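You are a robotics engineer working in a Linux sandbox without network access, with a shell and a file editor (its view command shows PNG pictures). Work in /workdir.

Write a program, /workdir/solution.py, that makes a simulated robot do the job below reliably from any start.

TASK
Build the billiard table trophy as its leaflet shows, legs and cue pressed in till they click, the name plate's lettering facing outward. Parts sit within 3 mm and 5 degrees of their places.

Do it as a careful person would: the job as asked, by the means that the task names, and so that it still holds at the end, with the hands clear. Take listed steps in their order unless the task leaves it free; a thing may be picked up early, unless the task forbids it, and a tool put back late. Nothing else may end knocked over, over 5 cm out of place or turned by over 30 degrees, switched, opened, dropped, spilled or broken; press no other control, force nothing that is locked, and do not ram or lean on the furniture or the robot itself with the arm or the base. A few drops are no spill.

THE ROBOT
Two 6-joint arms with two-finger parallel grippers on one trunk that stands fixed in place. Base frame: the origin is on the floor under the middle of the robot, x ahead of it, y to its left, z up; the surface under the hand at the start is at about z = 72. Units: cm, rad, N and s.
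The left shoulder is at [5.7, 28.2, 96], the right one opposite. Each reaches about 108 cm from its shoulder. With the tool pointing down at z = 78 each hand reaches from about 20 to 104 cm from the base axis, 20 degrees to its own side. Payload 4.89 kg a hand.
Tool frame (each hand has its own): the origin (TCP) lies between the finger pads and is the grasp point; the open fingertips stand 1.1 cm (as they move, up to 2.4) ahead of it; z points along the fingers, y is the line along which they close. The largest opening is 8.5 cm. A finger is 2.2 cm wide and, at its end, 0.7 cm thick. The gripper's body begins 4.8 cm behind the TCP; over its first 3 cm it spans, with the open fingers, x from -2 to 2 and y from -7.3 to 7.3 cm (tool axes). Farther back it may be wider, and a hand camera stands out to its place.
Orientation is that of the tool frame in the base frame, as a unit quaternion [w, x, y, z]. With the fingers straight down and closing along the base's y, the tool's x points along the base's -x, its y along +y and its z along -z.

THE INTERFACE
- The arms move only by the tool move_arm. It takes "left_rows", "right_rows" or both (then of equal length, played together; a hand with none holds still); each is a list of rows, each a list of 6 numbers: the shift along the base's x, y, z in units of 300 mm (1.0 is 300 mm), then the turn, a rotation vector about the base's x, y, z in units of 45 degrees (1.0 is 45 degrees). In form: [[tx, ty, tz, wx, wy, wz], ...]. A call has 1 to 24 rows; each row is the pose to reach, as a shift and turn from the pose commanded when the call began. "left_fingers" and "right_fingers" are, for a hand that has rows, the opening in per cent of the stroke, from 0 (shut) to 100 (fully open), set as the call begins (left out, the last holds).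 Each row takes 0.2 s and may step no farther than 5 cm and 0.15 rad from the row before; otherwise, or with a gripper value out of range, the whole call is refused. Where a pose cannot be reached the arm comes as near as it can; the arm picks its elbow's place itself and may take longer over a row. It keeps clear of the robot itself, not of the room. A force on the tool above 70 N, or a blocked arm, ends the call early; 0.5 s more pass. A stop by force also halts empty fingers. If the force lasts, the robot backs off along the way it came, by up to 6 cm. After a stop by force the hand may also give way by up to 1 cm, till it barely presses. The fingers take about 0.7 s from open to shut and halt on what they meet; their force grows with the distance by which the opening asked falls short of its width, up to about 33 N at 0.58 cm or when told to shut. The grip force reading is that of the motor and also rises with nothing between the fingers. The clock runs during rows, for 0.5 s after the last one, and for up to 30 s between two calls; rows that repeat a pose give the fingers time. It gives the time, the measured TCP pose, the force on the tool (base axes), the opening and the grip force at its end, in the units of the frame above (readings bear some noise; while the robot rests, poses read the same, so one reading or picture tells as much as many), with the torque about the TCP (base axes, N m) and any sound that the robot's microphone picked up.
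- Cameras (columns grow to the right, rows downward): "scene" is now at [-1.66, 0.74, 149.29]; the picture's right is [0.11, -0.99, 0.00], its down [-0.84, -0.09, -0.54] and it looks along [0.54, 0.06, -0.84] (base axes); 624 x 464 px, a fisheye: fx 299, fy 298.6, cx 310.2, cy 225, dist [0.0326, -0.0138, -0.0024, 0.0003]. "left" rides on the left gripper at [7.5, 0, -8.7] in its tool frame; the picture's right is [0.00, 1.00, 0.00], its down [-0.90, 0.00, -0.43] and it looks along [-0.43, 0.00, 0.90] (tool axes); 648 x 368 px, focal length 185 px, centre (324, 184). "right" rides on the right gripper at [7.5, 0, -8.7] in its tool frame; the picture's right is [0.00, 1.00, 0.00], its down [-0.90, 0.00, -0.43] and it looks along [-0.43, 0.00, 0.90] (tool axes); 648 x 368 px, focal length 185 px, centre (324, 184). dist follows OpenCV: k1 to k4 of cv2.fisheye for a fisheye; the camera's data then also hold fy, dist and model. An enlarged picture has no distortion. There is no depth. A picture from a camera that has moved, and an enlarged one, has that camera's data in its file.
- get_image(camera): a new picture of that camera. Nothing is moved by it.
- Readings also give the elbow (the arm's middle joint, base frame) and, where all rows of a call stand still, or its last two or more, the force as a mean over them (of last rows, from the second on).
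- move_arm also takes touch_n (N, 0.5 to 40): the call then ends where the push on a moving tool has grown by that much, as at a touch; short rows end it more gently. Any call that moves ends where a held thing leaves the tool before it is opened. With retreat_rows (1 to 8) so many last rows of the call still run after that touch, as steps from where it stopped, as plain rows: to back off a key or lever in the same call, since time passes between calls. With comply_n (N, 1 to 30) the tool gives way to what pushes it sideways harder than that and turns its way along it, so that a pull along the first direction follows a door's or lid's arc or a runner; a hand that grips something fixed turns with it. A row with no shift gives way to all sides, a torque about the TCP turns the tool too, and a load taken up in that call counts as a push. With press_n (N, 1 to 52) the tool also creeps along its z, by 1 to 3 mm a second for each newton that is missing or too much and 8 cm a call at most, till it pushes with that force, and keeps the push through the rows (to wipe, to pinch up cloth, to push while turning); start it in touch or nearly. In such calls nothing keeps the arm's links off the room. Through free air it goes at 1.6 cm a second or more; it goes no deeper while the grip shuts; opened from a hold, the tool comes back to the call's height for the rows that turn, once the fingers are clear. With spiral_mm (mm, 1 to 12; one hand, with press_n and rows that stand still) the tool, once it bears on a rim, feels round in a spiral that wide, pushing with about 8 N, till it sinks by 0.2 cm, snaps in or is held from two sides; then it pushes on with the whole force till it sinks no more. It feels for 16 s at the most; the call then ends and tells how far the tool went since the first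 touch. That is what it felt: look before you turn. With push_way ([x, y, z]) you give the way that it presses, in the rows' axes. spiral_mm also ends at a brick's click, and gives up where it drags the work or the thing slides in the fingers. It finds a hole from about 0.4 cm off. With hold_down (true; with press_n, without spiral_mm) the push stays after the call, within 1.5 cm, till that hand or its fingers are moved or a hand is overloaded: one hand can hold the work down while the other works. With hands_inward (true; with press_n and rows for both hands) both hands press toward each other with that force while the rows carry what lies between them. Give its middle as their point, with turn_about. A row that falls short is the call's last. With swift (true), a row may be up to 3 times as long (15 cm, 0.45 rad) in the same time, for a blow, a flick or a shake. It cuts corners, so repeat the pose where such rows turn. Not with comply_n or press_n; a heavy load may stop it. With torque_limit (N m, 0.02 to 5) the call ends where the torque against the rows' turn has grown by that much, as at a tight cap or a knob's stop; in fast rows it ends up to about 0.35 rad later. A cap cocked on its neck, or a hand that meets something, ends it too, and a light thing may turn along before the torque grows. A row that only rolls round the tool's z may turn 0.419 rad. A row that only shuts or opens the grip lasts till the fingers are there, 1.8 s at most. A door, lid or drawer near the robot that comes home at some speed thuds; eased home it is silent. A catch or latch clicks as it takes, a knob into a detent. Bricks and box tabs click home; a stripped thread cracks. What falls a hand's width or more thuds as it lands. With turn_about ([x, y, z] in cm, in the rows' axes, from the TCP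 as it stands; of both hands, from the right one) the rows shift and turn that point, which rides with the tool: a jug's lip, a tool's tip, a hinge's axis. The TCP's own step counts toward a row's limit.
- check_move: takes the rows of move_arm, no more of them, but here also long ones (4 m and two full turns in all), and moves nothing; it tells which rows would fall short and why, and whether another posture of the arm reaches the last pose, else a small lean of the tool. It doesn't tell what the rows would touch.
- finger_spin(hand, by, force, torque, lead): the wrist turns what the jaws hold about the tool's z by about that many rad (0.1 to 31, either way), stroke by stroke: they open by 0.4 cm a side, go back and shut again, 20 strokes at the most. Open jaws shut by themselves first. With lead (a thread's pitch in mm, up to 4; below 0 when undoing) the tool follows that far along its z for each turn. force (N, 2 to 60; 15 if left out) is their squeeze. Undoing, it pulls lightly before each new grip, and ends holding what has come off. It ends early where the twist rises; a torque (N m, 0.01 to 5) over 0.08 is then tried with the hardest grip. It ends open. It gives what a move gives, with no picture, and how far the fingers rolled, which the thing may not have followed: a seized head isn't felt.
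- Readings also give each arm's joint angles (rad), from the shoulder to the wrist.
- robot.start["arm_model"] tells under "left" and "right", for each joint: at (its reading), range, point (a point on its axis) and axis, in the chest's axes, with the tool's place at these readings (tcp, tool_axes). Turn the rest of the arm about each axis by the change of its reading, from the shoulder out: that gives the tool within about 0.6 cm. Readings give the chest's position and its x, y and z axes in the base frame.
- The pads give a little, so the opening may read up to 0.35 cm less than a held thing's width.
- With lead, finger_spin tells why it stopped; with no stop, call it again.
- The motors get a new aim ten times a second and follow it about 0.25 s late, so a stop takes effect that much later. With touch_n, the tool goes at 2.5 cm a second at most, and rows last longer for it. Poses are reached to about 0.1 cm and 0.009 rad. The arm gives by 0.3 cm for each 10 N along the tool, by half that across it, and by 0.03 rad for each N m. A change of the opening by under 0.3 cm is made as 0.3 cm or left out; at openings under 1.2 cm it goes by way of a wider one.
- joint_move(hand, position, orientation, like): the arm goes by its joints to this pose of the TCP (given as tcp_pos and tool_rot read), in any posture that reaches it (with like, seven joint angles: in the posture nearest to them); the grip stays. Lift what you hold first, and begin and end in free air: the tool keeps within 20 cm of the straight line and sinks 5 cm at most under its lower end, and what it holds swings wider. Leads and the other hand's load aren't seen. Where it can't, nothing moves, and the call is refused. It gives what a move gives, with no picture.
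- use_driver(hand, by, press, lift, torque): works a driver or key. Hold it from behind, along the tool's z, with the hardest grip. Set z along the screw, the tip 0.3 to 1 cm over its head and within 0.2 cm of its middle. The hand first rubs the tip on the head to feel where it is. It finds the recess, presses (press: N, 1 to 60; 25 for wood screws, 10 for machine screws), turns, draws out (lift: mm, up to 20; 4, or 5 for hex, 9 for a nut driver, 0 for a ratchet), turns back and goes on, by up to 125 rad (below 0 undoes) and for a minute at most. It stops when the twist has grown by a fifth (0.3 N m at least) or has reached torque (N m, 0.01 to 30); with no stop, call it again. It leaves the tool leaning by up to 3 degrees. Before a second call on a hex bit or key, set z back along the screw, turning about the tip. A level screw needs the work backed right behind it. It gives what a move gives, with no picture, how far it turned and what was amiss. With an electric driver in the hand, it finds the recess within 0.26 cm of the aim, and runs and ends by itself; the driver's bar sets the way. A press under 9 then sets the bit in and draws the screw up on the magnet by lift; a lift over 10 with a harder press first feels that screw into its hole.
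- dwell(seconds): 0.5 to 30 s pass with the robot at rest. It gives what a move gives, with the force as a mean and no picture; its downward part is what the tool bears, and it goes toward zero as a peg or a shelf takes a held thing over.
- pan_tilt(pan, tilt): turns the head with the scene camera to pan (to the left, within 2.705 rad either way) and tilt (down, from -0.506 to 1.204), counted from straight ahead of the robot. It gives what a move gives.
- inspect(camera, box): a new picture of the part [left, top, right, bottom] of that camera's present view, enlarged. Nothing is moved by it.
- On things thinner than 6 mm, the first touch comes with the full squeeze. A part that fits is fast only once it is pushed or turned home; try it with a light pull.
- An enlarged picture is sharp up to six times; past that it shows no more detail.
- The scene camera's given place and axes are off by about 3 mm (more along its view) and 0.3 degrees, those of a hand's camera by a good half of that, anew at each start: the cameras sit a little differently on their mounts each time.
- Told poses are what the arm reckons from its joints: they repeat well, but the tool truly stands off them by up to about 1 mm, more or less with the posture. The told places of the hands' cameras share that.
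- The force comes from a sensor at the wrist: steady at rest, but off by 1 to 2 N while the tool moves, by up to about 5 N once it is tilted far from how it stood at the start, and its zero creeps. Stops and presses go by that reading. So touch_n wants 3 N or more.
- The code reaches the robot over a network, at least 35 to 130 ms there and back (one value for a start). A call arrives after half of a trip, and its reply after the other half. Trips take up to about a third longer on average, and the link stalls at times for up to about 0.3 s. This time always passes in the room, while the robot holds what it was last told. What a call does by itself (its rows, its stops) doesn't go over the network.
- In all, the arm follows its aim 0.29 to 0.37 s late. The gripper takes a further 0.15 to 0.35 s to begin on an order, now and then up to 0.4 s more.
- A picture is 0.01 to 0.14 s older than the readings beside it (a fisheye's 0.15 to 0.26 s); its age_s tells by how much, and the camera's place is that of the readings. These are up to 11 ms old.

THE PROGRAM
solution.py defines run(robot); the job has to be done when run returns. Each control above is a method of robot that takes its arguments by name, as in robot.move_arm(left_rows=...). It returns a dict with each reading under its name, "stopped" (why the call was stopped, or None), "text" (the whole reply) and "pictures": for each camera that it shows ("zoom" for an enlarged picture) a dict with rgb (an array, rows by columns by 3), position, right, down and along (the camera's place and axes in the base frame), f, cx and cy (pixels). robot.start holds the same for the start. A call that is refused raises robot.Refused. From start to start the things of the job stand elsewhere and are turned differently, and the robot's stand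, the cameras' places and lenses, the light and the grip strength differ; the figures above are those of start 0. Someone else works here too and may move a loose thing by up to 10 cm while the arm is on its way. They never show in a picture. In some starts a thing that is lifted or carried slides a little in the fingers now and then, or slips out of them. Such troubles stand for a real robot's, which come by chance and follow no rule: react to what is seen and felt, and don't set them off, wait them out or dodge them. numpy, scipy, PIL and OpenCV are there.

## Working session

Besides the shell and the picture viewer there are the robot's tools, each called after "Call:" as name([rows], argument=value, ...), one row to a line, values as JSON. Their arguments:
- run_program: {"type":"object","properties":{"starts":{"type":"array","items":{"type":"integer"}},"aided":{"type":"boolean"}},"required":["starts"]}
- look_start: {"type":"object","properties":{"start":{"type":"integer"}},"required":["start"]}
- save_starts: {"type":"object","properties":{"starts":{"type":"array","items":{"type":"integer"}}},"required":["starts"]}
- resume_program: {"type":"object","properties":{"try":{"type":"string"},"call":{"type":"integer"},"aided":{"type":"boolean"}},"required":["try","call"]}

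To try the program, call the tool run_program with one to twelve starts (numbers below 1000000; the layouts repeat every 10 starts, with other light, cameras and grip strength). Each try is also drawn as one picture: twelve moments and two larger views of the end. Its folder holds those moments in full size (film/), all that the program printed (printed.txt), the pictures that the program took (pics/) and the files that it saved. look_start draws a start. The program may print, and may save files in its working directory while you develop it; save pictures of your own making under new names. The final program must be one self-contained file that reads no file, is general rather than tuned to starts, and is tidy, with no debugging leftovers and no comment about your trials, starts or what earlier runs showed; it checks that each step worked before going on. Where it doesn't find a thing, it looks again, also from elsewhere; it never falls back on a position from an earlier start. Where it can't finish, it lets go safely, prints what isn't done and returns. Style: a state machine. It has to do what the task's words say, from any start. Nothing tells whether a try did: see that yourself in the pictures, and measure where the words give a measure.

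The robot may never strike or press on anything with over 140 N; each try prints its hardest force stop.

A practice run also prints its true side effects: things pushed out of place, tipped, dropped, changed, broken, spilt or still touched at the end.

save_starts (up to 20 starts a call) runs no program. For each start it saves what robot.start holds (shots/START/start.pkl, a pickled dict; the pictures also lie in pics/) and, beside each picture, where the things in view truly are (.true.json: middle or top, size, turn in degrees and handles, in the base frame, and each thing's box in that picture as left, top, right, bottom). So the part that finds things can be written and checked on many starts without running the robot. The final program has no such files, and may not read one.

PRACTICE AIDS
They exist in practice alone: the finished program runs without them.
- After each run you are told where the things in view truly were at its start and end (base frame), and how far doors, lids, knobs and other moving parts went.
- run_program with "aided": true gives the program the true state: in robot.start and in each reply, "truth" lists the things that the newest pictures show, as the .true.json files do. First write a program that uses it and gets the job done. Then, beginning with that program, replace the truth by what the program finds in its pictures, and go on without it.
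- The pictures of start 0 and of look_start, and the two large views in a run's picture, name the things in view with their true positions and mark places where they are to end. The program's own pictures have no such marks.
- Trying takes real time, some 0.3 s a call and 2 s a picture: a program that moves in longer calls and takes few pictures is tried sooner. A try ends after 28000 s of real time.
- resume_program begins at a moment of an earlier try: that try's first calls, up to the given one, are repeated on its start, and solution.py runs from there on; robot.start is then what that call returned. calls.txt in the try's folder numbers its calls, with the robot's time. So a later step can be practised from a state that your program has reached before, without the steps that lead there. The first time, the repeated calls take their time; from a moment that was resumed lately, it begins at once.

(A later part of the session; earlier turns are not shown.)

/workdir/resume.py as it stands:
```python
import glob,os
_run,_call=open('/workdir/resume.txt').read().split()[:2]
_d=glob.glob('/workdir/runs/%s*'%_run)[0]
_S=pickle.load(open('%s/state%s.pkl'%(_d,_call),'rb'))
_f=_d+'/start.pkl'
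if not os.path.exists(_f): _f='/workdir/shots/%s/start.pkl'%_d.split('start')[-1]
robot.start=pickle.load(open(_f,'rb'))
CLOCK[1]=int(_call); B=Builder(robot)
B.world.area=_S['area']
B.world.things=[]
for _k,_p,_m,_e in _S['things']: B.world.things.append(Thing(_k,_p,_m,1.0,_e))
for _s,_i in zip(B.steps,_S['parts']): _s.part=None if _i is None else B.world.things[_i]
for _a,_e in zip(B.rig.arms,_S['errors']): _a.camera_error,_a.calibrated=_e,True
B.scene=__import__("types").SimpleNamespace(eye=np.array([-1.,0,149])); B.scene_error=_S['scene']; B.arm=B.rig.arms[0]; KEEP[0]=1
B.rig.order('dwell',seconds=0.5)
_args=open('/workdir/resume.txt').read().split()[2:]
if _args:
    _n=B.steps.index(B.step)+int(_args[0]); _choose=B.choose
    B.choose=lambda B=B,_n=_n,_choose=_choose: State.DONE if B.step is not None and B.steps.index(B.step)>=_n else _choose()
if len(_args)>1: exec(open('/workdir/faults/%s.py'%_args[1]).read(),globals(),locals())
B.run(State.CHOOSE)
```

Call:
resume_program(try="021_start30", call=342)

```text
start 30: the program ran to its end; ended at 755 s after 102 calls; force stops 0; side effects: none; picture: runs/026_start30/film.png
truly, at the start (base frame, cm): marble trophy plinth middle [69.5, 10.7, 73.3], turned -89.0 degrees; pinned trophy beam middle [50.9, -12.8, 73.9], turned 172.0 degrees; end slate middle [85.8, 18.6, 72.4], turned -85.0 degrees; short cushion rail middle [89.7, -15.3, 72.7], turned -171.0 degrees; long cushion rail middle [83.2, -15.6, 72.7], turned -84.0 degrees; pinned trophy beam middle [51.3, -0.5, 73.9], turned 47.0 degrees; end slate middle [85.1, -0.7, 72.4], turned -91.0 degrees; short cushion rail middle [65.1, -10.2, 72.7], turned -162.0 degrees; long cushion rail middle [75.2, -16.2, 72.7], turned -108.0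 degrees; middle slate middle [85.0, 9.7, 72.4], turned -90.0 degrees; white trophy ball middle [56.3, 18.4, 73.1], turned 32.0 degrees; red trophy ball middle [87.3, 47.1, 73.1], turned -170.0 degrees; yellow trophy ball middle [75.9, 29.5, 74.9], turned -114.0 degrees; brass name plate middle [79.8, 32.5, 74.3], turned -90.0 degrees; turned trophy leg middle [64.4, 42.7, 73.1], turned 62.0 degrees; turned trophy leg middle [49.3, 32.4, 73.1], turned 145.0 degrees
truly, at the end (base frame, cm): marble trophy plinth middle [69.5, 10.7, 73.3], turned -89.0 degrees; pinned trophy beam middle [66.5, 10.6, 80.5], turned -89.0 degrees; end slate middle [70.8, 16.7, 80.6], turned 91.0 degrees; short cushion rail middle [71.0, 2.7, 81.8], turned -89.0 degrees; long cushion rail middle [83.2, -15.6, 72.7], turned -84.0 degrees; pinned trophy beam middle [75.3, 10.8, 80.5], turned 91.0 degrees; end slate middle [71.0, 4.7, 80.6], turned -89.0 degrees; short cushion rail middle [70.7, 18.7, 81.8], turned 91.0 degrees; long cushion rail middle [75.2, -16.2, 72.7], turned -108.0 degrees; middle slate middle [70.9, 10.7, 80.6], turned -88.0 degrees; white trophy ball middle [56.3, 18.4, 73.1], turned 32.0 degrees; red trophy ball middle [87.3, 47.1, 73.1], turned -170.0 degrees; yellow trophy ball middle [75.9, 29.5, 74.9], turned -114.0 degrees; brass name plate middle [79.8, 32.5, 74.3], turned -90.0 degrees; turned trophy leg middle [66.6, 4.0, 76.5], turned 169.0 degrees; turned trophy leg middle [75.2, 17.4, 76.5], turned 173.0 degrees
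left rail: not to be made out over the work
Not done: rear rail, front rail, white ball, red ball, yellow ball, cue, name plate
```

```bash
cd /workdir && cp solution.py v/sol_027.py && rm -f resume.txt
```

```text
(no output)
```

Call:
run_program(starts=[31,34,25,26,27,28,29,32,33,40])

```text
start 31: the program ran to its end; ended at 1021 s after 660 calls; force stops 0; side effects: none; picture: runs/027_start31/film.png
truly, at the start (base frame, cm): marble trophy plinth middle [67.2, 4.8, 73.3], turned -93.0 degrees; pinned trophy beam middle [47.7, -2.8, 73.9], turned 87.0 degrees; end slate middle [83.9, 14.9, 72.4], turned -101.0 degrees; short cushion rail middle [89.2, -22.3, 72.7], turned 173.0 degrees; long cushion rail middle [70.7, -19.4, 72.7], turned -99.0 degrees; pinned trophy beam middle [60.8, -21.0, 73.9], turned 114.0 degrees; end slate middle [86.0, -7.8, 72.4], turned -81.0 degrees; short cushion rail middle [82.1, -21.8, 72.7], turned -171.0 degrees; long cushion rail middle [75.9, -19.5, 72.7], turned -90.0 degrees; middle slate middle [85.6, 2.6, 72.4], turned -86.0 degrees; white trophy ball middle [79.1, 3.6, 73.1], turned 110.0 degrees; red trophy ball middle [60.0, 20.3, 73.1], turned 163.0 degrees; yellow trophy ball middle [77.5, 35.0, 74.9], turned 6.0 degrees; brass name plate middle [79.8, 27.5, 74.3], turned -90.0 degrees; turned trophy leg middle [89.7, 21.7, 73.1], turned -90.0 degrees; turned trophy leg middle [91.7, 32.1, 73.1], turned -71.0 degrees
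truly, at the end (base frame, cm): marble trophy plinth middle [67.2, 4.8, 73.3], turned -93.0 degrees; pinned trophy beam middle [64.2, 4.9, 80.5], turned 87.0 degrees; end slate middle [68.3, -1.3, 80.6], turned -93.0 degrees; short cushion rail middle [69.0, 12.7, 81.8], turned 87.0 degrees; long cushion rail middle [64.4, 4.9, 81.8], turned 87.0 degrees; pinned trophy beam middle [73.0, 4.5, 80.5], turned 87.0 degrees; end slate middle [68.9, 10.7, 80.6], turned 87.0 degrees; short cushion rail middle [68.3, -3.3, 81.8], turned -93.0 degrees; long cushion rail middle [72.8, 4.5, 81.8], turned -93.0 degrees; middle slate middle [68.6, 4.7, 80.6], turned 87.0 degrees; white trophy ball middle [70.3, 9.6, 81.9], turned -91.0 degrees; red trophy ball middle [68.6, 4.7, 81.9], turned 88.0 degrees; yellow trophy ball middle [67.0, -0.3, 81.9], turned 82.0 degrees; brass name plate middle [60.8, 5.1, 75.1], turned -93.0 degrees; turned trophy leg middle [64.5, 11.6, 76.5], turned 170.0 degrees; turned trophy leg middle [63.9, -1.6, 76.5], turned 169.0 degrees
front left leg: the leg has to be moved first
front right leg: the leg has to be moved first
The trophy is built.

start 34: the program ran to its end; ended at 1174 s after 740 calls; force stops 0; side effects: none; picture: runs/027_start34/film.png
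truly, at the start (base frame, cm): marble trophy plinth middle [74.2, -0.3, 73.3], turned -89.0 degrees; pinned trophy beam middle [65.5, -24.5, 73.9], turned -90.0 degrees; end slate middle [90.0, 8.9, 72.4], turned -90.0 degrees; short cushion rail middle [88.4, -28.7, 72.7], turned 6.0 degrees; long cushion rail middle [48.6, -14.0, 72.7], turned -162.0 degrees; pinned trophy beam middle [71.8, -25.7, 73.9], turned 80.0 degrees; end slate middle [90.1, -12.7, 72.4], turned -86.0 degrees; short cushion rail middle [54.7, -26.9, 72.7], turned -11.0 degrees; long cushion rail middle [81.0, -26.0, 72.7], turned -96.0 degrees; middle slate middle [90.2, -2.8, 72.4], turned -88.0 degrees; white trophy ball middle [62.6, 17.9, 73.1], turned -125.0 degrees; red trophy ball middle [93.1, 17.9, 73.1], turned 135.0 degrees; brass name plate middle [84.8, 22.5, 74.3], turned -90.0 degrees; turned trophy leg middle [53.4, 4.0, 73.1], turned 176.0 degrees; turned trophy leg middle [52.2, 13.2, 73.1], turned -174.0 degrees; turned trophy leg middle [94.8, 28.0, 73.1], turned -35.0 degrees
truly, at the end (base frame, cm): marble trophy plinth middle [74.2, -0.3, 73.3], turned -89.0 degrees; pinned trophy beam middle [80.1, -0.2, 80.5], turned 91.0 degrees; end slate middle [75.8, -6.3, 80.6], turned -89.0 degrees; short cushion rail middle [75.8, -8.3, 81.8], turned -89.0 degrees; long cushion rail middle [71.5, -0.3, 81.8], turned 91.0 degrees; pinned trophy beam middle [71.3, -0.4, 80.5], turned 91.0 degrees; end slate middle [75.6, 5.7, 80.6], turned 91.0 degrees; short cushion rail middle [75.5, 7.7, 81.8], turned 91.0 degrees; long cushion rail middle [79.9, -0.2, 81.8], turned -89.0 degrees; middle slate middle [75.6, -0.3, 80.6], turned -88.0 degrees; white trophy ball middle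 [77.0, 4.7, 81.9], turned -123.0 degrees; red trophy ball middle [75.6, -0.3, 81.9], turned 89.0 degrees; yellow trophy ball middle [74.4, -5.3, 81.9], turned 154.0 degrees; brass name plate middle [67.9, -0.5, 75.1], turned -89.0 degrees; turned trophy leg middle [80.2, -6.8, 76.5], turned 160.0 degrees; turned trophy leg middle [79.9, 6.4, 76.5], turned 157.0 degrees
rear left leg: it has been moved
front right leg: not where it was
front rail: it moved in the fingers
front rail: slipped out of the fingers
front rail: the long rail has to be moved first
front rail: the long rail has to be moved first
The trophy is built.

start 25: the program ran to its end; ended at 904 s after 579 calls; force stops 0; side effects: none; picture: runs/027_start25/film.png
truly, at the start (base frame, cm): marble trophy plinth middle [79.1, 10.9, 73.3], turned -86.0 degrees; pinned trophy beam middle [66.1, -12.0, 73.9], turned 11.0 degrees; end slate middle [95.8, 18.8, 72.4], turned -85.0 degrees; short cushion rail middle [69.2, -20.1, 72.7], turned -91.0 degrees; long cushion rail middle [80.4, -16.9, 72.7], turned -91.0 degrees; pinned trophy beam middle [53.9, -2.2, 73.9], turned 28.0 degrees; end slate middle [95.0, 0.5, 72.4], turned -90.0 degrees; short cushion rail middle [95.9, -10.0, 72.7], turned 66.0 degrees; long cushion rail middle [86.7, -15.2, 72.7], turned -91.0 degrees; middle slate middle [95.4, 8.2, 72.4], turned -88.0 degrees; white trophy ball middle [103.4, 37.0, 73.1], turned -10.0 degrees; red trophy ball middle [60.1, 20.0, 73.1], turned -30.0 degrees; yellow trophy ball middle [83.1, 26.9, 74.9], turned -17.0 degrees; brass name plate middle [91.4, 32.8, 74.3], turned -85.0 degrees; turned trophy leg middle [73.3, 35.6, 75.7], turned -85.0 degrees;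 turned trophy leg middle [62.0, 12.3, 73.1], turned 94.0 degrees
truly, at the end (base frame, cm): marble trophy plinth middle [79.1, 10.9, 73.3], turned -86.0 degrees; pinned trophy beam middle [76.1, 10.7, 80.5], turned 94.0 degrees; end slate middle [80.1, 17.0, 80.6], turned 93.0 degrees; short cushion rail middle [80.0, 19.0, 81.8], turned 93.0 degrees; long cushion rail middle [84.7, 11.3, 81.8], turned -86.0 degrees; pinned trophy beam middle [84.9, 11.3, 80.5], turned 93.0 degrees; end slate middle [80.8, 5.0, 80.6], turned -86.0 degrees; short cushion rail middle [81.0, 3.0, 81.8], turned -86.0 degrees; long cushion rail middle [76.3, 10.7, 81.8], turned 94.0 degrees; middle slate middle [80.6, 11.0, 80.6], turned 94.0 degrees; white trophy ball middle [81.6, 16.1, 81.9], turned 7.0 degrees; red trophy ball middle [80.6, 11.0, 81.9], turned 69.0 degrees; yellow trophy ball middle [79.4, 5.9, 81.9], turned 80.0 degrees; brass name plate middle [72.8, 10.5, 75.1], turned -86.0 degrees; turned trophy leg middle [75.7, 17.3, 76.5], turned -147.0 degrees; turned trophy leg middle [85.3, 4.7, 76.5], turned 178.0 degrees
The trophy is built.

start 26: the program ran to its end; ended at 1083 s after 670 calls; force stops 0; side effects: none; picture: runs/027_start26/film.png
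truly, at the start (base frame, cm): marble trophy plinth middle [68.2, -0.3, 73.3], turned -90.0 degrees; pinned trophy beam middle [47.8, -18.8, 73.9], turned -26.0 degrees; end slate middle [83.9, 7.8, 72.4], turned -94.0 degrees; short cushion rail middle [80.6, -23.1, 72.7], turned -3.0 degrees; long cushion rail middle [71.6, -25.0, 72.7], turned -91.0 degrees; pinned trophy beam middle [65.1, -26.2, 73.9], turned -93.0 degrees; end slate middle [84.5, -10.2, 72.4], turned 75.0 degrees; short cushion rail middle [91.3, -31.3, 72.7], turned 126.0 degrees; long cushion rail middle [75.6, -25.5, 72.7], turned -90.0 degrees; middle slate middle [85.3, -0.7, 72.4], turned -91.0 degrees; white trophy ball middle [81.7, -8.7, 74.0], turned -37.0 degrees; red trophy ball middle [51.3, 12.6, 73.1], turned 83.0 degrees; yellow trophy ball middle [75.4, 25.8, 74.9], turned -118.0 degrees; brass name plate middle [79.8, 22.5, 74.3], turned -90.0 degrees; turned trophy leg middle [96.1, 25.9, 73.1], turned -16.0 degrees; turned trophy leg middle [57.2, 18.8, 73.1], turned 138.0 degrees
truly, at the end (base frame, cm): marble trophy plinth middle [68.2, -0.3, 73.3], turned -90.0 degrees; pinned trophy beam middle [65.2, -0.3, 80.5], turned 90.0 degrees; end slate middle [69.5, 5.7, 80.6], turned 90.0 degrees; short cushion rail middle [69.6, 7.7, 81.8], turned 90.0 degrees; long cushion rail middle [65.4, -0.3, 81.8], turned 90.0 degrees; pinned trophy beam middle [74.0, -0.3, 80.5], turned 90.0 degrees; end slate middle [69.5, -6.3, 80.6], turned -90.0 degrees; short cushion rail middle [69.6, -8.3, 81.8], turned -90.0 degrees; long cushion rail middle [73.8, -0.3, 81.8], turned -90.0 degrees; middle slate middle [69.6, -0.2, 80.6], turned 90.0 degrees; white trophy ball middle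 [70.9, 4.7, 81.9], turned 100.0 degrees; red trophy ball middle [69.6, -0.2, 81.9], turned 130.0 degrees; yellow trophy ball middle [68.1, -5.3, 81.9], turned -19.0 degrees; brass name plate middle [61.8, -0.4, 75.1], turned -90.0 degrees; turned trophy leg middle [74.0, -6.9, 76.5], turned 165.0 degrees; turned trophy leg middle [65.2, -6.9, 76.5], turned 155.0 degrees
front left leg: the leg has to be moved first
right slate: the white ball has to be moved first
right slate: not where it was
The trophy is built.

start 27: the program ran to its end; ended at 1186 s after 700 calls; force stops 0; side effects: none; picture: runs/027_start27/film.png
truly, at the start (base frame, cm): marble trophy plinth middle [68.2, -5.3, 73.3], turned -90.0 degrees; pinned trophy beam middle [59.9, -27.9, 73.9], turned -92.0 degrees; end slate middle [85.8, 3.7, 72.4], turned -91.0 degrees; short cushion rail middle [80.1, -28.8, 72.7], turned -2.0 degrees; long cushion rail middle [41.3, -10.4, 72.7], turned -50.0 degrees; pinned trophy beam middle [64.8, -29.4, 73.9], turned -81.0 degrees; end slate middle [84.4, -15.8, 72.4], turned 155.0 degrees; short cushion rail middle [94.0, -32.1, 72.7], turned 87.0 degrees; long cushion rail middle [73.4, -30.0, 72.7], turned 72.0 degrees; middle slate middle [84.1, -4.9, 72.4], turned -87.0 degrees; white trophy ball middle [78.5, -9.0, 73.1], turned 92.0 degrees; red trophy ball middle [88.6, 29.0, 73.1], turned -129.0 degrees; yellow trophy ball middle [51.8, 3.3, 73.1], turned 90.0 degrees; brass name plate middle [79.8, 17.5, 74.3], turned -90.0 degrees; turned trophy leg middle [91.8, 22.1, 73.1], turned 89.0 degrees; turned trophy leg middle [66.3, 8.9, 73.1], turned -111.0 degrees
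truly, at the end (base frame, cm): marble trophy plinth middle [68.2, -5.3, 73.3], turned -90.0 degrees; pinned trophy beam middle [74.0, -5.3, 80.5], turned -90.0 degrees; end slate middle [69.7, -11.3, 80.6], turned -90.0 degrees; short cushion rail middle [69.6, 2.7, 81.8], turned 90.0 degrees; long cushion rail middle [65.5, -5.3, 81.8], turned 90.0 degrees; pinned trophy beam middle [65.2, -5.3, 80.5], turned 90.0 degrees; end slate middle [69.6, 0.7, 80.6], turned 90.0 degrees; short cushion rail middle [69.7, -13.4, 81.8], turned -90.0 degrees; long cushion rail middle [73.9, -5.3, 81.8], turned -90.0 degrees; middle slate middle [69.7, -5.4, 80.6], turned 90.0 degrees; white trophy ball middle [71.0, -0.3, 81.9], turned -98.0 degrees; red trophy ball middle [69.7, -5.4, 81.9], turned 169.0 degrees; yellow trophy ball middle [68.3, -10.3, 81.9], turned 177.0 degrees; brass name plate middle [61.7, -5.3, 75.1], turned -90.0 degrees; turned trophy leg middle [65.2, 1.3, 76.5], turned -135.0 degrees; turned trophy leg middle [65.2, -11.9, 76.5], turned 121.0 degrees
rear right leg: no free grip from here
rear right leg: the leg has to be moved first
front left leg: the leg has to be moved first
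front right leg: the leg has to be moved first
The trophy is built.

start 28: the program ran to its end; ended at 1229 s after 792 calls; force stops 0; side effects: none; picture: runs/027_start28/film.png
truly, at the start (base frame, cm): marble trophy plinth middle [68.2, 4.7, 73.3], turned -90.0 degrees; pinned trophy beam middle [54.4, -19.6, 73.9], turned -180.0 degrees; end slate middle [86.1, 15.8, 72.4], turned -88.0 degrees; short cushion rail middle [96.4, -22.1, 72.7], turned -86.0 degrees; long cushion rail middle [66.4, -18.5, 72.7], turned -87.0 degrees; pinned trophy beam middle [53.4, -7.5, 73.9], turned 84.0 degrees; end slate middle [85.1, -8.5, 72.4], turned -86.0 degrees; short cushion rail middle [83.8, -26.5, 72.7], turned 64.0 degrees; long cushion rail middle [73.0, -18.3, 72.7], turned -84.0 degrees; middle slate middle [84.8, 4.7, 72.4], turned -84.0 degrees; white trophy ball middle [53.4, 38.8, 73.1], turned -92.0 degrees; red trophy ball middle [83.9, 2.6, 74.0], turned 122.0 degrees; yellow trophy ball middle [79.1, 43.9, 73.1], turned -160.0 degrees; brass name plate middle [79.8, 27.5, 74.3], turned -90.0 degrees; turned trophy leg middle [50.0, 9.8, 73.1], turned -49.0 degrees; turned trophy leg middle [50.9, 17.1, 73.1], turned 16.0 degrees
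truly, at the end (base frame, cm): marble trophy plinth middle [68.2, 4.7, 73.3], turned -90.0 degrees; pinned trophy beam middle [65.2, 4.7, 80.5], turned -90.0 degrees; end slate middle [69.6, -1.3, 80.6], turned -90.0 degrees; short cushion rail middle [69.7, -3.3, 81.8], turned -90.0 degrees; long cushion rail middle [73.8, 4.6, 81.8], turned -90.0 degrees; pinned trophy beam middle [74.0, 4.7, 80.5], turned 90.0 degrees; end slate middle [69.6, 10.6, 80.6], turned 90.0 degrees; short cushion rail middle [69.6, 12.6, 81.8], turned 90.0 degrees; long cushion rail middle [65.5, 4.6, 81.8], turned 90.0 degrees; middle slate middle [69.6, 4.6, 80.6], turned -90.0 degrees; white trophy ball middle [71.0, 9.6, 81.9], turned -124.0 degrees; red trophy ball middle [69.6, 4.6, 81.9], turned -55.0 degrees; yellow trophy ball middle [68.2, -0.3, 81.9], turned -128.0 degrees; brass name plate middle [61.8, 4.7, 75.1], turned -90.0 degrees; turned trophy leg middle [74.0, -1.9, 76.5], turned 141.0 degrees; turned trophy leg middle [74.0, 11.3, 76.5], turned 165.0 degrees
right slate: no grip
right slate: does not go in
middle slate: the red ball has to be moved first
white ball: not found
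The trophy is built.

start 29: the program ran to its end; ended at 1082 s after 703 calls; force stops 0; side effects: none; picture: runs/027_start29/film.png
truly, at the start (base frame, cm): marble trophy plinth middle [78.7, 5.4, 73.3], turned -92.0 degrees; pinned trophy beam middle [63.0, -17.0, 73.9], turned -148.0 degrees; end slate middle [95.0, 13.9, 72.4], turned -90.0 degrees; short cushion rail middle [94.9, -7.7, 72.7], turned 165.0 degrees; long cushion rail middle [78.5, -21.4, 72.7], turned -92.0 degrees; pinned trophy beam middle [74.3, -20.0, 73.9], turned -90.0 degrees; end slate middle [58.4, 3.1, 72.4], turned -134.0 degrees; short cushion rail middle [97.6, -22.1, 72.7], turned -158.0 degrees; long cushion rail middle [86.4, -21.1, 72.7], turned -95.0 degrees; middle slate middle [94.8, 2.8, 72.4], turned -87.0 degrees; white trophy ball middle [62.3, 29.3, 73.1], turned 155.0 degrees; red trophy ball middle [98.3, 22.5, 73.1], turned 7.0 degrees; yellow trophy ball middle [61.9, 19.4, 73.1], turned 58.0 degrees; brass name plate middle [89.3, 27.0, 74.3], turned -90.0 degrees; turned trophy leg middle [71.6, 31.4, 75.7], turned -90.0 degrees; turned trophy leg middle [63.4, -2.5, 73.1], turned -48.0 degrees
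truly, at the end (base frame, cm): marble trophy plinth middle [78.7, 5.4, 73.3], turned -92.0 degrees; pinned trophy beam middle [84.5, 5.3, 80.5], turned 88.0 degrees; end slate middle [80.0, -0.7, 80.6], turned -92.0 degrees; short cushion rail middle [80.3, 13.4, 81.8], turned 89.0 degrees; long cushion rail middle [84.3, 5.3, 81.8], turned -92.0 degrees; pinned trophy beam middle [75.7, 5.5, 80.5], turned -92.0 degrees; end slate middle [80.3, 11.4, 80.6], turned 88.0 degrees; short cushion rail middle [79.9, -2.7, 81.8], turned -91.0 degrees; long cushion rail middle [75.9, 5.4, 81.8], turned 88.0 degrees; middle slate middle [80.1, 5.4, 80.6], turned -92.0 degrees; white trophy ball middle [81.6, 10.3, 81.9], turned -109.0 degrees; red trophy ball middle [80.1, 5.4, 81.9], turned 3.0 degrees; yellow trophy ball middle [78.6, 0.4, 81.9], turned 142.0 degrees; brass name plate middle [72.3, 5.6, 75.1], turned -92.0 degrees; turned trophy leg middle [84.7, 11.8, 76.5], turned 175.0 degrees; turned trophy leg middle [75.5, -1.1, 76.5], turned 94.0 degrees
front left leg: it has slid in the fingers
front beam: it moved in the fingers
front beam: slipped out of the fingers
right slate: it moved in the fingers
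right slate: slipped out of the fingers
middle slate: it moved in the fingers
middle slate: slipped out of the fingers
middle slate: it has been moved
The trophy is built.

start 32: the program ran to its end; ended at 958 s after 623 calls; force stops 0; side effects: none; picture: runs/027_start32/film.png
truly, at the start (base frame, cm): marble trophy plinth middle [63.2, -0.3, 73.3], turned -90.0 degrees; pinned trophy beam middle [42.4, -0.3, 73.9], turned -103.0 degrees; end slate middle [79.3, 8.7, 72.4], turned -100.0 degrees; short cushion rail middle [76.8, -26.4, 72.7], turned 10.0 degrees; long cushion rail middle [63.8, -26.2, 72.7], turned -91.0 degrees; pinned trophy beam middle [50.2, -25.2, 73.9], turned -80.0 degrees; end slate middle [80.1, -12.1, 72.4], turned -91.0 degrees; short cushion rail middle [86.9, -27.9, 72.7], turned 164.0 degrees; long cushion rail middle [70.1, -25.6, 72.7], turned -99.0 degrees; middle slate middle [79.8, -2.5, 72.4], turned -88.0 degrees; white trophy ball middle [77.4, 27.7, 74.9], turned 39.0 degrees; red trophy ball middle [83.6, -5.0, 74.0], turned 117.0 degrees; brass name plate middle [77.6, 20.8, 74.3], turned -90.0 degrees; turned trophy leg middle [73.9, 8.1, 74.0], turned -96.0 degrees; turned trophy leg middle [36.9, 14.7, 73.1], turned 136.0 degrees; turned trophy leg middle [45.2, 14.4, 73.1], turned 90.0 degrees
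truly, at the end (base frame, cm): marble trophy plinth middle [63.2, -0.3, 73.3], turned -90.0 degrees; pinned trophy beam middle [60.2, -0.3, 80.5], turned 90.0 degrees; end slate middle [64.6, -6.3, 80.6], turned -90.0 degrees; short cushion rail middle [64.7, 7.7, 81.8], turned 90.0 degrees; long cushion rail middle [60.5, -0.3, 81.8], turned 90.0 degrees; pinned trophy beam middle [69.0, -0.3, 80.5], turned -90.0 degrees; end slate middle [64.6, 5.8, 80.6], turned 90.0 degrees; short cushion rail middle [64.7, -8.3, 81.8], turned -90.0 degrees; long cushion rail middle [68.9, -0.3, 81.8], turned -90.0 degrees; middle slate middle [64.6, -0.3, 80.6], turned 90.0 degrees; white trophy ball middle [66.0, 4.8, 81.9], turned -14.0 degrees; red trophy ball middle [64.6, -0.3, 81.9], turned -52.0 degrees; yellow trophy ball middle [63.2, -5.3, 81.9], turned 149.0 degrees; brass name plate middle [56.9, -0.3, 75.1], turned -90.0 degrees; turned trophy leg middle [60.2, -6.9, 76.5], turned 142.0 degrees; turned trophy leg middle [60.2, 6.3, 76.5], turned 171.0 degrees
middle slate: the red ball has to be moved first
The trophy is built.

start 33: the program ran to its end; ended at 1076 s after 716 calls; force stops 0; side effects: none; picture: runs/027_start33/film.png
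truly, at the start (base frame, cm): marble trophy plinth middle [68.2, 4.7, 73.3], turned -90.0 degrees; pinned trophy beam middle [64.1, -19.3, 73.9], turned -75.0 degrees; end slate middle [85.3, 12.5, 72.4], turned -91.0 degrees; short cushion rail middle [84.2, -16.9, 72.7], turned 69.0 degrees; long cushion rail middle [71.4, -19.7, 72.7], turned -93.0 degrees; pinned trophy beam middle [45.4, -8.2, 73.9], turned 62.0 degrees; end slate middle [83.6, -5.5, 72.4], turned 177.0 degrees; short cushion rail middle [85.3, -26.6, 72.7], turned -154.0 degrees; long cushion rail middle [75.9, -19.5, 72.7], turned -90.0 degrees; middle slate middle [85.0, 4.7, 72.4], turned -90.0 degrees; red trophy ball middle [86.0, 11.5, 74.0], turned -140.0 degrees; yellow trophy ball middle [79.5, 37.1, 73.1], turned 178.0 degrees; brass name plate middle [80.1, 25.0, 74.3], turned -90.0 degrees; turned trophy leg middle [54.8, 21.2, 73.1], turned -180.0 degrees; turned trophy leg middle [56.3, 6.0, 73.1], turned -53.0 degrees; turned trophy leg middle [55.9, 12.5, 73.1], turned -76.0 degrees
truly, at the end (base frame, cm): marble trophy plinth middle [68.2, 4.7, 73.3], turned -90.0 degrees; pinned trophy beam middle [74.1, 4.7, 80.5], turned -90.0 degrees; end slate middle [69.7, -1.3, 80.6], turned -90.0 degrees; short cushion rail middle [69.7, 12.8, 81.8], turned 90.0 degrees; long cushion rail middle [73.9, 4.8, 81.8], turned -90.0 degrees; pinned trophy beam middle [65.2, 4.8, 80.5], turned -90.0 degrees; end slate middle [69.6, 10.8, 80.6], turned 90.0 degrees; short cushion rail middle [69.6, -3.2, 81.8], turned -90.0 degrees; long cushion rail middle [65.4, 4.7, 81.8], turned 90.0 degrees; middle slate middle [69.6, 4.8, 80.6], turned -90.0 degrees; white trophy ball middle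 [71.0, 9.8, 81.9], turned -158.0 degrees; red trophy ball middle [69.6, 4.8, 81.9], turned 41.0 degrees; yellow trophy ball middle [68.3, -0.3, 81.9], turned -115.0 degrees; brass name plate middle [61.8, 4.7, 75.1], turned -90.0 degrees; turned trophy leg middle [74.0, 11.3, 76.5], turned 174.0 degrees; turned trophy leg middle [65.2, 11.3, 76.5], turned -170.0 degrees
front left leg: not where it was
left slate: it moved in the fingers
left slate: slipped out of the fingers
right slate: the red ball has to be moved first
right slate: the white ball has to be moved first
left rail: it moved in the fingers
left rail: slipped out of the fingers
The trophy is built.

start 40: the program ran to its end; ended at 979 s after 623 calls; force stops 0; side effects: none; picture: runs/027_start40/film.png
truly, at the start (base frame, cm): marble trophy plinth middle [69.5, 10.7, 73.3], turned -89.0 degrees; pinned trophy beam middle [50.9, -12.8, 73.9], turned 172.0 degrees; end slate middle [85.8, 18.6, 72.4], turned -85.0 degrees; short cushion rail middle [89.7, -15.3, 72.7], turned -171.0 degrees; long cushion rail middle [83.2, -15.6, 72.7], turned -84.0 degrees; pinned trophy beam middle [51.3, -0.5, 73.9], turned 47.0 degrees; end slate middle [85.1, -0.7, 72.4], turned -91.0 degrees; short cushion rail middle [65.1, -10.2, 72.7], turned -162.0 degrees; long cushion rail middle [75.2, -16.2, 72.7], turned -108.0 degrees; middle slate middle [85.0, 9.7, 72.4], turned -90.0 degrees; white trophy ball middle [56.3, 18.4, 73.1], turned 32.0 degrees; red trophy ball middle [87.3, 47.1, 73.1], turned -170.0 degrees; yellow trophy ball middle [75.9, 29.5, 74.9], turned -114.0 degrees; brass name plate middle [79.8, 32.5, 74.3], turned -90.0 degrees; turned trophy leg middle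 [64.4, 42.7, 73.1], turned 62.0 degrees; turned trophy leg middle [49.3, 32.4, 73.1], turned 145.0 degrees
truly, at the end (base frame, cm): marble trophy plinth middle [69.5, 10.7, 73.3], turned -89.0 degrees; pinned trophy beam middle [66.5, 10.6, 80.5], turned -89.0 degrees; end slate middle [70.7, 16.7, 80.6], turned 91.0 degrees; short cushion rail middle [71.0, 2.7, 81.8], turned -89.0 degrees; long cushion rail middle [66.6, 10.6, 81.8], turned 91.0 degrees; pinned trophy beam middle [75.2, 10.8, 80.5], turned 91.0 degrees; end slate middle [70.9, 4.7, 80.6], turned -89.0 degrees; short cushion rail middle [70.7, 18.7, 81.8], turned 91.0 degrees; long cushion rail middle [75.0, 10.8, 81.8], turned -89.0 degrees; middle slate middle [70.9, 10.7, 80.6], turned -89.0 degrees; white trophy ball middle [72.2, 15.8, 81.9], turned 126.0 degrees; red trophy ball middle [70.9, 10.7, 81.9], turned 70.0 degrees; yellow trophy ball middle [69.5, 5.7, 81.9], turned -19.0 degrees; brass name plate middle [63.0, 10.5, 75.1], turned -89.0 degrees; turned trophy leg middle [66.4, 17.2, 76.5], turned 170.0 degrees; turned trophy leg middle [75.2, 17.4, 76.5], turned 176.0 degrees
front left leg: no grip
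front right leg: no grip
The trophy is built.
```

```bash
cd /workdir && ls runs/027_start31 && for d in runs/027_*; do echo "$d clicks: $(grep -ci 'click\|snap' $d/log.txt) calls.txt: $(grep -ci 'click\|snap' $d/calls.txt)"; done; grep -i "click\|snap\|thud\|crack" runs/027_start28/log.txt | head -20; grep "review" runs/027_start28/log.txt
```

```text
calls.txt
film
film.png
fits.pkl
log.txt
pics
printed.txt
solution.py
start.pkl
state110.pkl
state134.pkl
state138.pkl
state180.pkl
state204.pkl
state208.pkl
state248.pkl
state278.pkl
state28.pkl
state307.pkl
state334.pkl
state363.pkl
state391.pkl
state421.pkl
state448.pkl
state477.pkl
state506.pkl
state536.pkl
state566.pkl
state593.pkl
state625.pkl
state653.pkl
state68.pkl
runs/027_start25 clicks: 5 calls.txt: 0
runs/027_start26 clicks: 5 calls.txt: 0
runs/027_start27 clicks: 5 calls.txt: 0
runs/027_start28 clicks: 5 calls.txt: 0
runs/027_start29 clicks: 5 calls.txt: 0
runs/027_start31 clicks: 5 calls.txt: 0
runs/027_start32 clicks: 5 calls.txt: 0
runs/027_start33 clicks: 5 calls.txt: 0
runs/027_start34 clicks: 5 calls.txt: 0
runs/027_start40 clicks: 5 calls.txt: 0
 64 142.9     HEARD snap
106 205.7     HEARD snap
147 274.4     HEARD snap
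187 342.0     HEARD snap
752 1168.9     HEARD snap
790 1221.7   review rear left leg 0.00 0.00 [0. 0. 0.]
790 1221.7   review rear right leg 0.00 0.00 [0. 0. 0.]
790 1221.7   review front left leg 0.39 0.37 [-0.08  0.03 -0.02]
790 1221.7   review front right leg 0.32 0.26 [ 0.02  0.03 -0.  ]
790 1221.7   review rear beam 0.00 0.00 [0. 0. 0. 0. 0. 0.]
790 1221.7   review front beam 0.51 0.30 [ 0.01  0.02 -0.05  0.02  0.02 -0.09]
790 1221.7   review left slate 0.61 0.33 [-0.04 -0.03 -0.   -0.04 -0.03 -0.02]
790 1221.7   review right slate 0.39 0.22 [-0.1   0.17  0.08 -0.1   0.13  0.03]
790 1221.7   review middle slate 0.77 0.46 [-0.03  0.03 -0.03 -0.03 -0.01 -0.02]
790 1221.7   review left rail 0.90 0.64 [-0.07  0.04  0.03 -0.07 -0.04  0.03]
790 1221.7   review right rail 0.63 0.64 [ 0.03  0.1   0.    0.03 -0.01 -0.03]
790 1221.7   review rear rail 0.68 0.84 [ 0.02 -0.03  0.01 -0.08 -0.03  0.07]
790 1221.7   review front rail 0.85 1.00 [ 0.01 -0.01 -0.02  0.02 -0.01 -0.04]
790 1221.7   review white ball 0.61 1.00 [-0.02 -0.02 -0.02]
790 1221.7   review red ball 0.87 1.00 [-0.   -0.01 -0.01]
790 1221.7   review yellow ball 0.75 1.00 [-0.05  0.02 -0.04]
790 1221.7   review cue 0.75 0.91 [-0.03  0.15 -0.03]
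790 1221.7   review name plate 0.70 0.60 [-0.12  0.13 -0.01 -0.11  0.13 -0.01]
```

View /workdir/runs/027_start28/film.png

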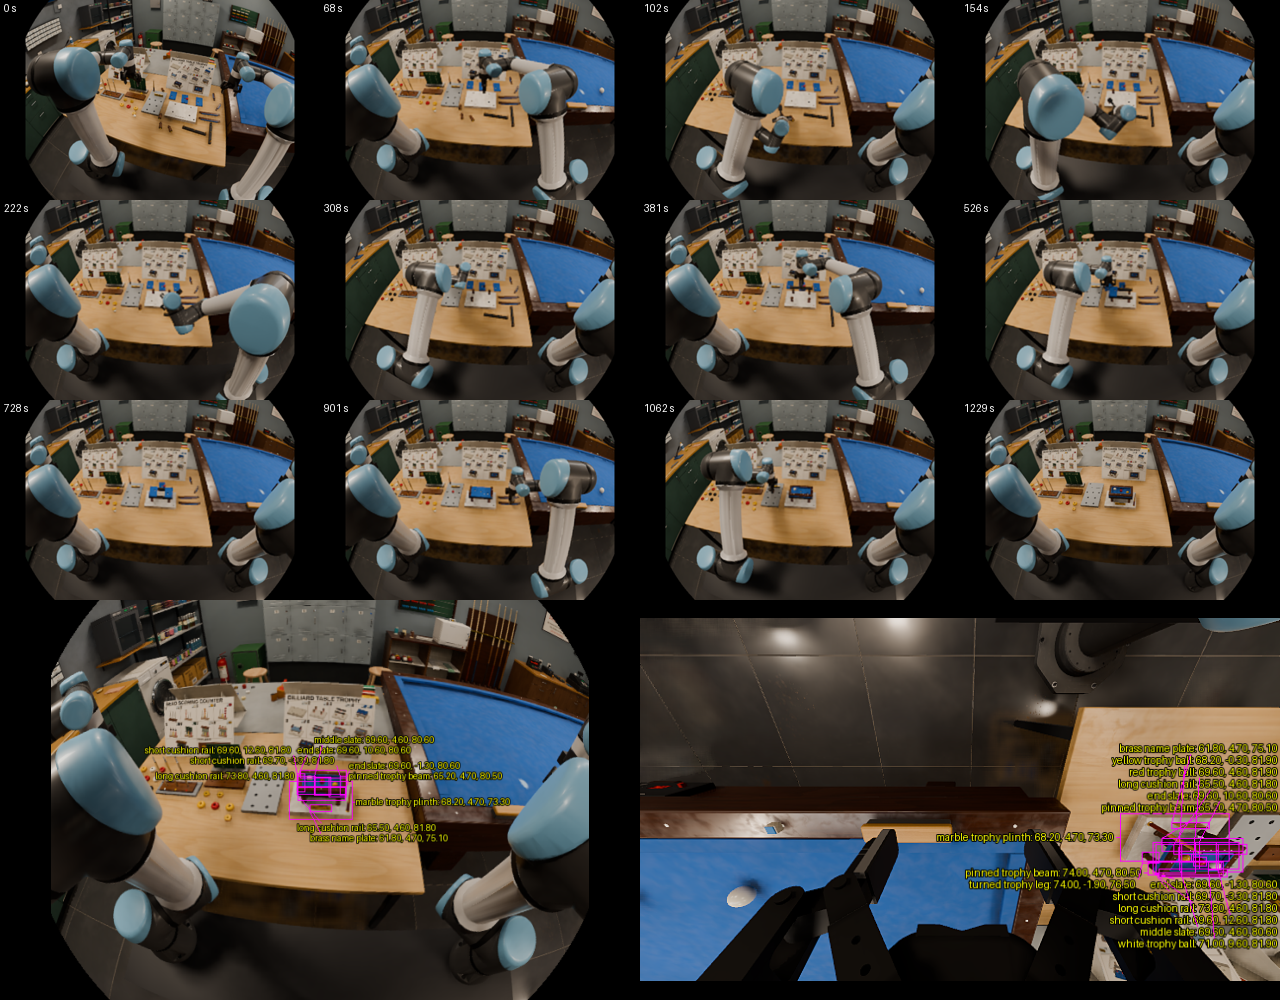

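```bash
cd /workdir && grep -n "!!" runs/027_start28/log.txt; awk '/CHOOSE right slate/{f=1} f{print} /CHOOSE middle slate/{if(f)exit}' runs/027_start28/log.txt | cut -c1-230 | head -150
```

```text
220:285 491.2 !! no grip
336:416 643.6 !! does not go in
372:462 719.9 !! the red ball has to be moved first
506:634 976.7 !! not found
273 466.2 == CHOOSE right slate
273 466.2   pick left end slate (86.36 15.77 74.16 | 179.9 0.2 -178.1) cost 0.33
273 466.2 == APPROACH 
278 478.9   near end slate (86.07 15.70 72.04 | -0.2 0.0 -88.0) merit 0.91 moved [-0.3  -0.08  0.02] free 0.91 [-0. -0.  0.]
278 478.9   pick (86.07 15.70 74.18 | 180.0 -0.2 -178.0) cost 0.33 open 6.86 None
278 478.9 == GRASP 
284 489.0   short (-0.03 -0.01 -0.43 | 0.2 0.0 -0.1)
285 491.2 !! no grip
285 491.2 == STUDY 
289 499.4   studied 0.16 0.60
289 499.4   rested (83.12 16.55 71.99 | -0.0 0.0 94.8) 0.59
289 499.4   study end slate (83.12 16.55 71.99 | -0.0 0.0 94.8) 0.59 moved [-2.95  0.85 -0.05] 3.09
289 499.4 == CHOOSE right slate
289 499.4   pick left end slate (83.12 16.55 74.14 | 180.0 -0.0 4.8) cost 3.47
289 499.4 == APPROACH 
293 509.2   near end slate (83.11 16.53 72.01 | -0.5 0.0 94.8) merit 0.63 moved [-0.01 -0.02  0.02] free 0.63 [0.   0.   0.01]
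293 509.2   pick (81.60 16.40 74.17 | -180.0 0.5 -175.2) cost 3.44 open 6.41 None
293 509.2 == GRASP 
301 526.1   there 0.52 1.00 [ 0.03  0.04 -0.01]
302 528.3   down (0.04 -0.03 0.01 | 0.0 0.1 -0.0) width 6.00 5.96 40.40 [-0.5, 0.2, 0.4]
303 530.5 == CARRY 
304 530.5   held 0 [0.63 0.63 0.63] (-0.02 -0.01 0.04 | -0.0 0.5 -0.1)
304 530.5   place (71.19 -1.38 82.40 | -180.0 0.4 -0.1) drop 0 cost 0.88
306 539.1 == ALIGN 
307 539.1   held 0 [0.59 0.59 0.59] (-0.11 0.04 -0.00 | -0.1 0.2 -0.1)
308 539.1   work q 0.86 moved (0.06 -0.06 -0.07 | 0.2 -0.1 0.0)
313 546.3   aligned [-0.01  0.    2.67 -0.01  0.01  2.69]
313 546.3 == INSERT 
314 548.0   insert 4.00 left 2.29 [-0.01  0.    2.27 -0.01  0.01  2.29] [0.2, 0.9, 0.3]
315 549.5   insert 9.00 left 2.32 [ 0.01 -0.    2.32  0.01  0.    2.29] [-0.7, 0.9, 1.4]
316 549.5   held 0 [0.59 0.59 0.59] (-0.01 0.01 -0.02 | 0.2 -0.0 -0.1)
317 549.5   work q 0.86 moved (-0.01 -0.01 0.01 | 0.1 -0.1 0.0)
317 549.5   gauged [ 0.01 -0.04  2.32  0.01 -0.02  2.28]
318 551.6 == ALIGN 
319 551.6   held 0 [0.59 0.59 0.59] (0.02 0.00 0.00 | -0.1 0.1 0.1)
320 551.6   work q 0.85 moved (0.01 0.01 -0.00 | -0.0 0.0 -0.0)
325 558.2   aligned [-0.01  0.03  2.73 -0.01 -0.01  2.72]
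325 558.2 == INSERT 
326 559.9   insert 4.00 left 2.27 [ 0.01  0.04  2.26  0.01 -0.01  2.27] [-0.2, 0.2, 1.4]
327 561.4   insert 9.00 left 2.27 [-0.   -0.02  2.24 -0.    0.    2.27] [-0.3, 0.7, 2.2]
328 561.4   held 0 [0.59 0.59 0.59] (0.01 0.01 -0.01 | -0.0 -0.0 -0.0)
329 561.4   work q 0.86 moved (0.02 0.02 -0.00 | 0.0 -0.0 0.0)
329 561.4   gauged [-0.   -0.02  2.26 -0.01  0.01  2.28]
330 563.4 == ALIGN 
331 563.4   held 0 [0.59 0.59 0.59] (-0.03 -0.02 0.01 | 0.0 0.1 0.1)
332 563.4   work q 0.85 moved (-0.02 -0.02 0.01 | 0.0 0.1 -0.0)
336 568.5   aligned [ 0.17 -0.02  2.7   0.17 -0.    2.67]
336 568.5 == INSERT 
337 570.1   insert 4.00 left 2.32 [ 0.14 -0.04  2.32  0.14 -0.03  2.28] [-0.9, 0.6, 0.8]
338 571.7   insert 9.00 left 2.29 [ 0.14 -0.04  2.27  0.14 -0.02  2.29] [0.2, -0.1, 1.4]
339 571.7   held 0 [0.6 0.6 0.6] (0.03 0.00 -0.01 | 0.0 -0.0 -0.1)
340 571.7   work q 0.88 moved (0.00 0.01 0.01 | -0.1 -0.1 0.0)
340 571.7   gauged [ 0.15 -0.05  2.27  0.15 -0.03  2.29]
341 573.8 == ALIGN 
342 573.8   held 0 [0.59 0.59 0.59] (0.01 -0.01 0.02 | -0.2 0.2 -0.0)
343 573.8   work q 0.85 moved (0.00 0.01 -0.01 | 0.0 0.1 0.0)
348 580.0   aligned [-0.15  0.07  2.74 -0.15  0.08  2.71]
348 580.0 == INSERT 
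349 581.6   insert 4.00 left 2.31 [-0.15  0.04  2.26 -0.15 -0.03  2.31] [-0.3, 0.3, 1.5]
350 583.1   insert 9.00 left 2.30 [-0.14  0.02  2.26 -0.14 -0.04  2.3 ] [-0.5, 0.3, 2.0]
351 583.1   held 0 [0.59 0.59 0.59] (-0.04 0.02 -0.01 | 0.3 -0.2 0.1)
352 583.1   work q 0.86 moved (0.00 -0.03 0.01 | -0.0 0.0 -0.0)
352 583.1   gauged [-0.16  0.01  2.28 -0.16 -0.05  2.3 ]
353 585.2 == ALIGN 
354 585.2   held 0 [0.6 0.6 0.6] (-0.00 -0.02 0.01 | -0.2 0.0 0.0)
355 585.2   work q 0.84 moved (-0.00 0.01 -0.00 | 0.0 -0.0 0.0)
357 587.8   aligned [ 0.34  0.01  2.69  0.33 -0.    2.74]
357 587.8 == INSERT 
358 589.4   insert 4.00 left 2.29 [0.35 0.02 2.26 0.35 0.01 2.29] [0.1, 0.9, 1.4]
359 590.9   insert 9.00 left 2.29 [ 0.36 -0.04  2.26  0.36  0.02  2.29] [0.3, 1.0, 0.7]
360 590.9   held 0 [0.59 0.59 0.59] (0.03 0.02 -0.01 | 0.0 -0.1 -0.0)
361 590.9   work q 0.86 moved (0.00 0.01 -0.00 | -0.0 -0.0 0.0)
361 590.9   gauged [ 0.37 -0.05  2.27  0.37  0.    2.29]
362 593.0 == ALIGN 
363 593.0   held 0 [0.59 0.59 0.59] (-0.01 -0.01 -0.01 | 0.1 -0.0 0.0)
364 593.0   work q 0.86 moved (0.01 -0.01 -0.00 | -0.0 0.0 0.0)
367 597.1   aligned [-0.3   0.    2.72 -0.31  0.03  2.74]
367 597.1 == INSERT 
368 598.7   insert 4.00 left 2.27 [-0.27 -0.03  2.25 -0.28 -0.01  2.27] [0.0, 0.8, 1.5]
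369 600.2   insert 9.00 left 2.27 [-0.26 -0.03  2.25 -0.27 -0.01  2.27] [-0.1, 0.4, 2.4]
370 600.2   held 0 [0.55 0.55 0.55] (-0.02 -0.01 -0.03 | -0.3 -0.2 -0.0)
371 600.2   work q 0.86 moved (-0.00 0.00 0.00 | 0.0 0.0 -0.0)
371 600.2   gauged [-0.28 -0.02  2.32 -0.28  0.01  2.31]
372 602.2 == ALIGN 
373 602.2   held 0 [0.59 0.59 0.59] (0.01 0.01 0.03 | 0.2 0.2 -0.0)
374 602.2   work q 0.84 moved (0.00 0.01 0.00 | -0.0 0.0 -0.0)
376 604.9   aligned [-0.   -0.11  2.72 -0.   -0.14  2.69]
376 604.9 == INSERT 
377 606.4   insert 4.00 left 2.32 [ 0.   -0.14  2.29  0.   -0.18  2.32] [0.0, 0.8, 1.7]
378 607.9   insert 9.00 left 2.32 [ 0.01 -0.15  2.29  0.01 -0.18  2.32] [0.1, 1.1, 2.0]
379 607.9   held 0 [0.6 0.6 0.6] (0.01 -0.01 0.02 | -0.0 0.0 0.0)
380 607.9   work q 0.86 moved (-0.00 -0.01 -0.00 | 0.0 -0.0 0.0)
380 607.9   gauged [ 0.03 -0.14  2.27  0.03 -0.18  2.3 ]
381 610.0 == ALIGN 
382 610.0   held 0 [0.59 0.59 0.59] (-0.00 0.02 -0.01 | 0.1 -0.2 0.0)
383 610.0   work q 0.85 moved (0.00 0.00 0.00 | 0.0 0.0 -0.0)
388 616.2   aligned [0.06 0.14 2.71 0.06 0.17 2.72]
388 616.2 == INSERT 
389 617.8   insert 4.00 left 2.30 [0.03 0.11 2.3  0.03 0.14 2.3 ] [0.4, 0.4, 0.6]
390 619.3   insert 9.00 left 2.30 [0.06 0.11 2.3  0.06 0.13 2.3 ] [0.5, -0.2, 1.5]
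391 619.3   held 0 [0.6 0.6 0.6] (-0.00 -0.00 0.00 | -0.1 0.2 -0.1)
392 619.3   work q 0.87 moved (0.00 -0.03 -0.00 | -0.0 0.0 0.0)
392 619.3   gauged [0.09 0.12 2.29 0.09 0.13 2.31]
393 621.5 == ALIGN 
394 621.5   held 0 [0.6 0.6 0.6] (0.01 -0.01 -0.03 | -0.1 -0.0 -0.0)
395 621.5   work q 0.86 moved (-0.03 0.02 -0.00 | -0.0 0.0 -0.0)
400 628.0   aligned [ 0.4  -0.01  2.73  0.4  -0.02  2.7 ]
400 628.0 == INSERT 
401 629.7   insert 4.00 left 2.31 [ 0.44 -0.01  2.29  0.44 -0.02  2.31] [0.0, 0.5, 1.3]
402 631.2   insert 9.00 left 2.31 [ 0.45 -0.01  2.29  0.45 -0.04  2.31] [-0.6, 0.3, 1.8]
403 631.2   held 0 [0.55 0.55 0.55] (-0.04 -0.02 -0.01 | -0.2 -0.3 -0.1)
404 631.2   work q 0.86 moved (0.01 -0.02 0.01 | -0.0 -0.0 0.0)
404 631.2   gauged [ 0.42  0.    2.32  0.42 -0.02  2.3 ]
405 633.3 == ALIGN 
406 633.3   held 0 [0.59 0.59 0.59] (0.04 -0.01 0.02 | 0.3 0.3 0.1)
407 633.3   work q 0.87 moved (-0.00 0.02 -0.02 | 0.0 0.0 0.0)
411 638.5   aligned [-0.41  0.01  2.74 -0.41 -0.01  2.72]
411 638.5 == INSERT 
412 640.1   insert 4.00 left 2.31 [-0.38  0.    2.29 -0.39 -0.01  2.31] [-0.3, 0.8, 1.3]
413 641.6   insert 9.00 left 2.31 [-0.38 -0.01  2.29 -0.39 -0.02  2.31] [-0.3, 0.4, 1.7]
414 641.6   held 0 [0.55 0.55 0.55] (-0.03 0.02 -0.02 | -0.2 -0.4 0.0)
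415 641.6   work q 0.86 moved (0.02 -0.01 0.02 | -0.0 0.1 -0.0)
415 641.6   gauged [-0.41 -0.01  2.34 -0.41 -0.02  2.31]
416 643.6 !! does not go in
416 643.6 == SET_ASIDE 
421 659.0 == SEARCH 
421 659.0   vantage [46.73 -0.9  72.  ] right (48.43 0.16 86.00 | -180.0 0.0 -148.1)
432 669.3   found end slate (46.67 -0.80 71.98 | -0.0 0.2 -134.7) 0.95
432 669.3 == CHOOSE right slate
432 669.3 == STUDY 
436 678.7   studied 0.92 0.92
436 678.7   rested (46.68 -0.83 71.99 | 0.0 0.0 -134.8) 0.92
436 678.7   study end slate (46.68 -0.83 71.99 | 0.0 0.0 -134.8) 0.92 moved [ 0.02 -0.03  0.01] 0.00
436 678.7 == CHOOSE right slate
436 678.7   pick right end slate (46.68 -0.83 74.14 | 180.0 0.0 135.2) cost 0.62
436 678.7 == APPROACH 
440 687.7   near end slate (46.69 -0.84 72.02 | -0.4 0.0 -134.7) merit 0.94 moved [ 0.01 -0.01  0.04] free 0.94 [-0.    0.    0.01]
440 687.7   pick (46.70 -0.85 74.17 | 180.0 -0.4 135.3) cost 0.62 open 6.86 None
440 687.7 == GRASP 
446 696.3   there 0.96 1.00 [-0.02  0.   -0.02]
447 698.6   down (-0.02 0.06 0.03 | 0.2 -0.0 -0.1) width 6.00 5.96 40.50 [0.0, 1.3, 1.1]
448 700.8 == CARRY 
449 700.8   held 0 [0.95 0.95 0.95] (-0.04 0.03 0.00 | -0.2 -0.1 0.2)
449 700.8   place (69.49 -1.45 82.26 | -179.8 0.3 -179.8) drop 0 cost 0.14
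450 705.8 == ALIGN 
451 705.8   held 0 [0.93 0.93 0.93] (-0.01 -0.06 0.01 | 0.1 0.0 0.0)
452 705.8   work q 0.91 moved (-0.02 0.12 -0.02 | -0.3 0.1 0.0)
454 709.4   aligned [ 0.03  0.01  2.7   0.03 -0.    2.71]
454 709.4 == INSERT 
455 713.4   insert 4.00 left 0.09 [-0.02  0.08  0.09 -0.02  0.12  0.06] [0.1, 1.7, 0.7]
```

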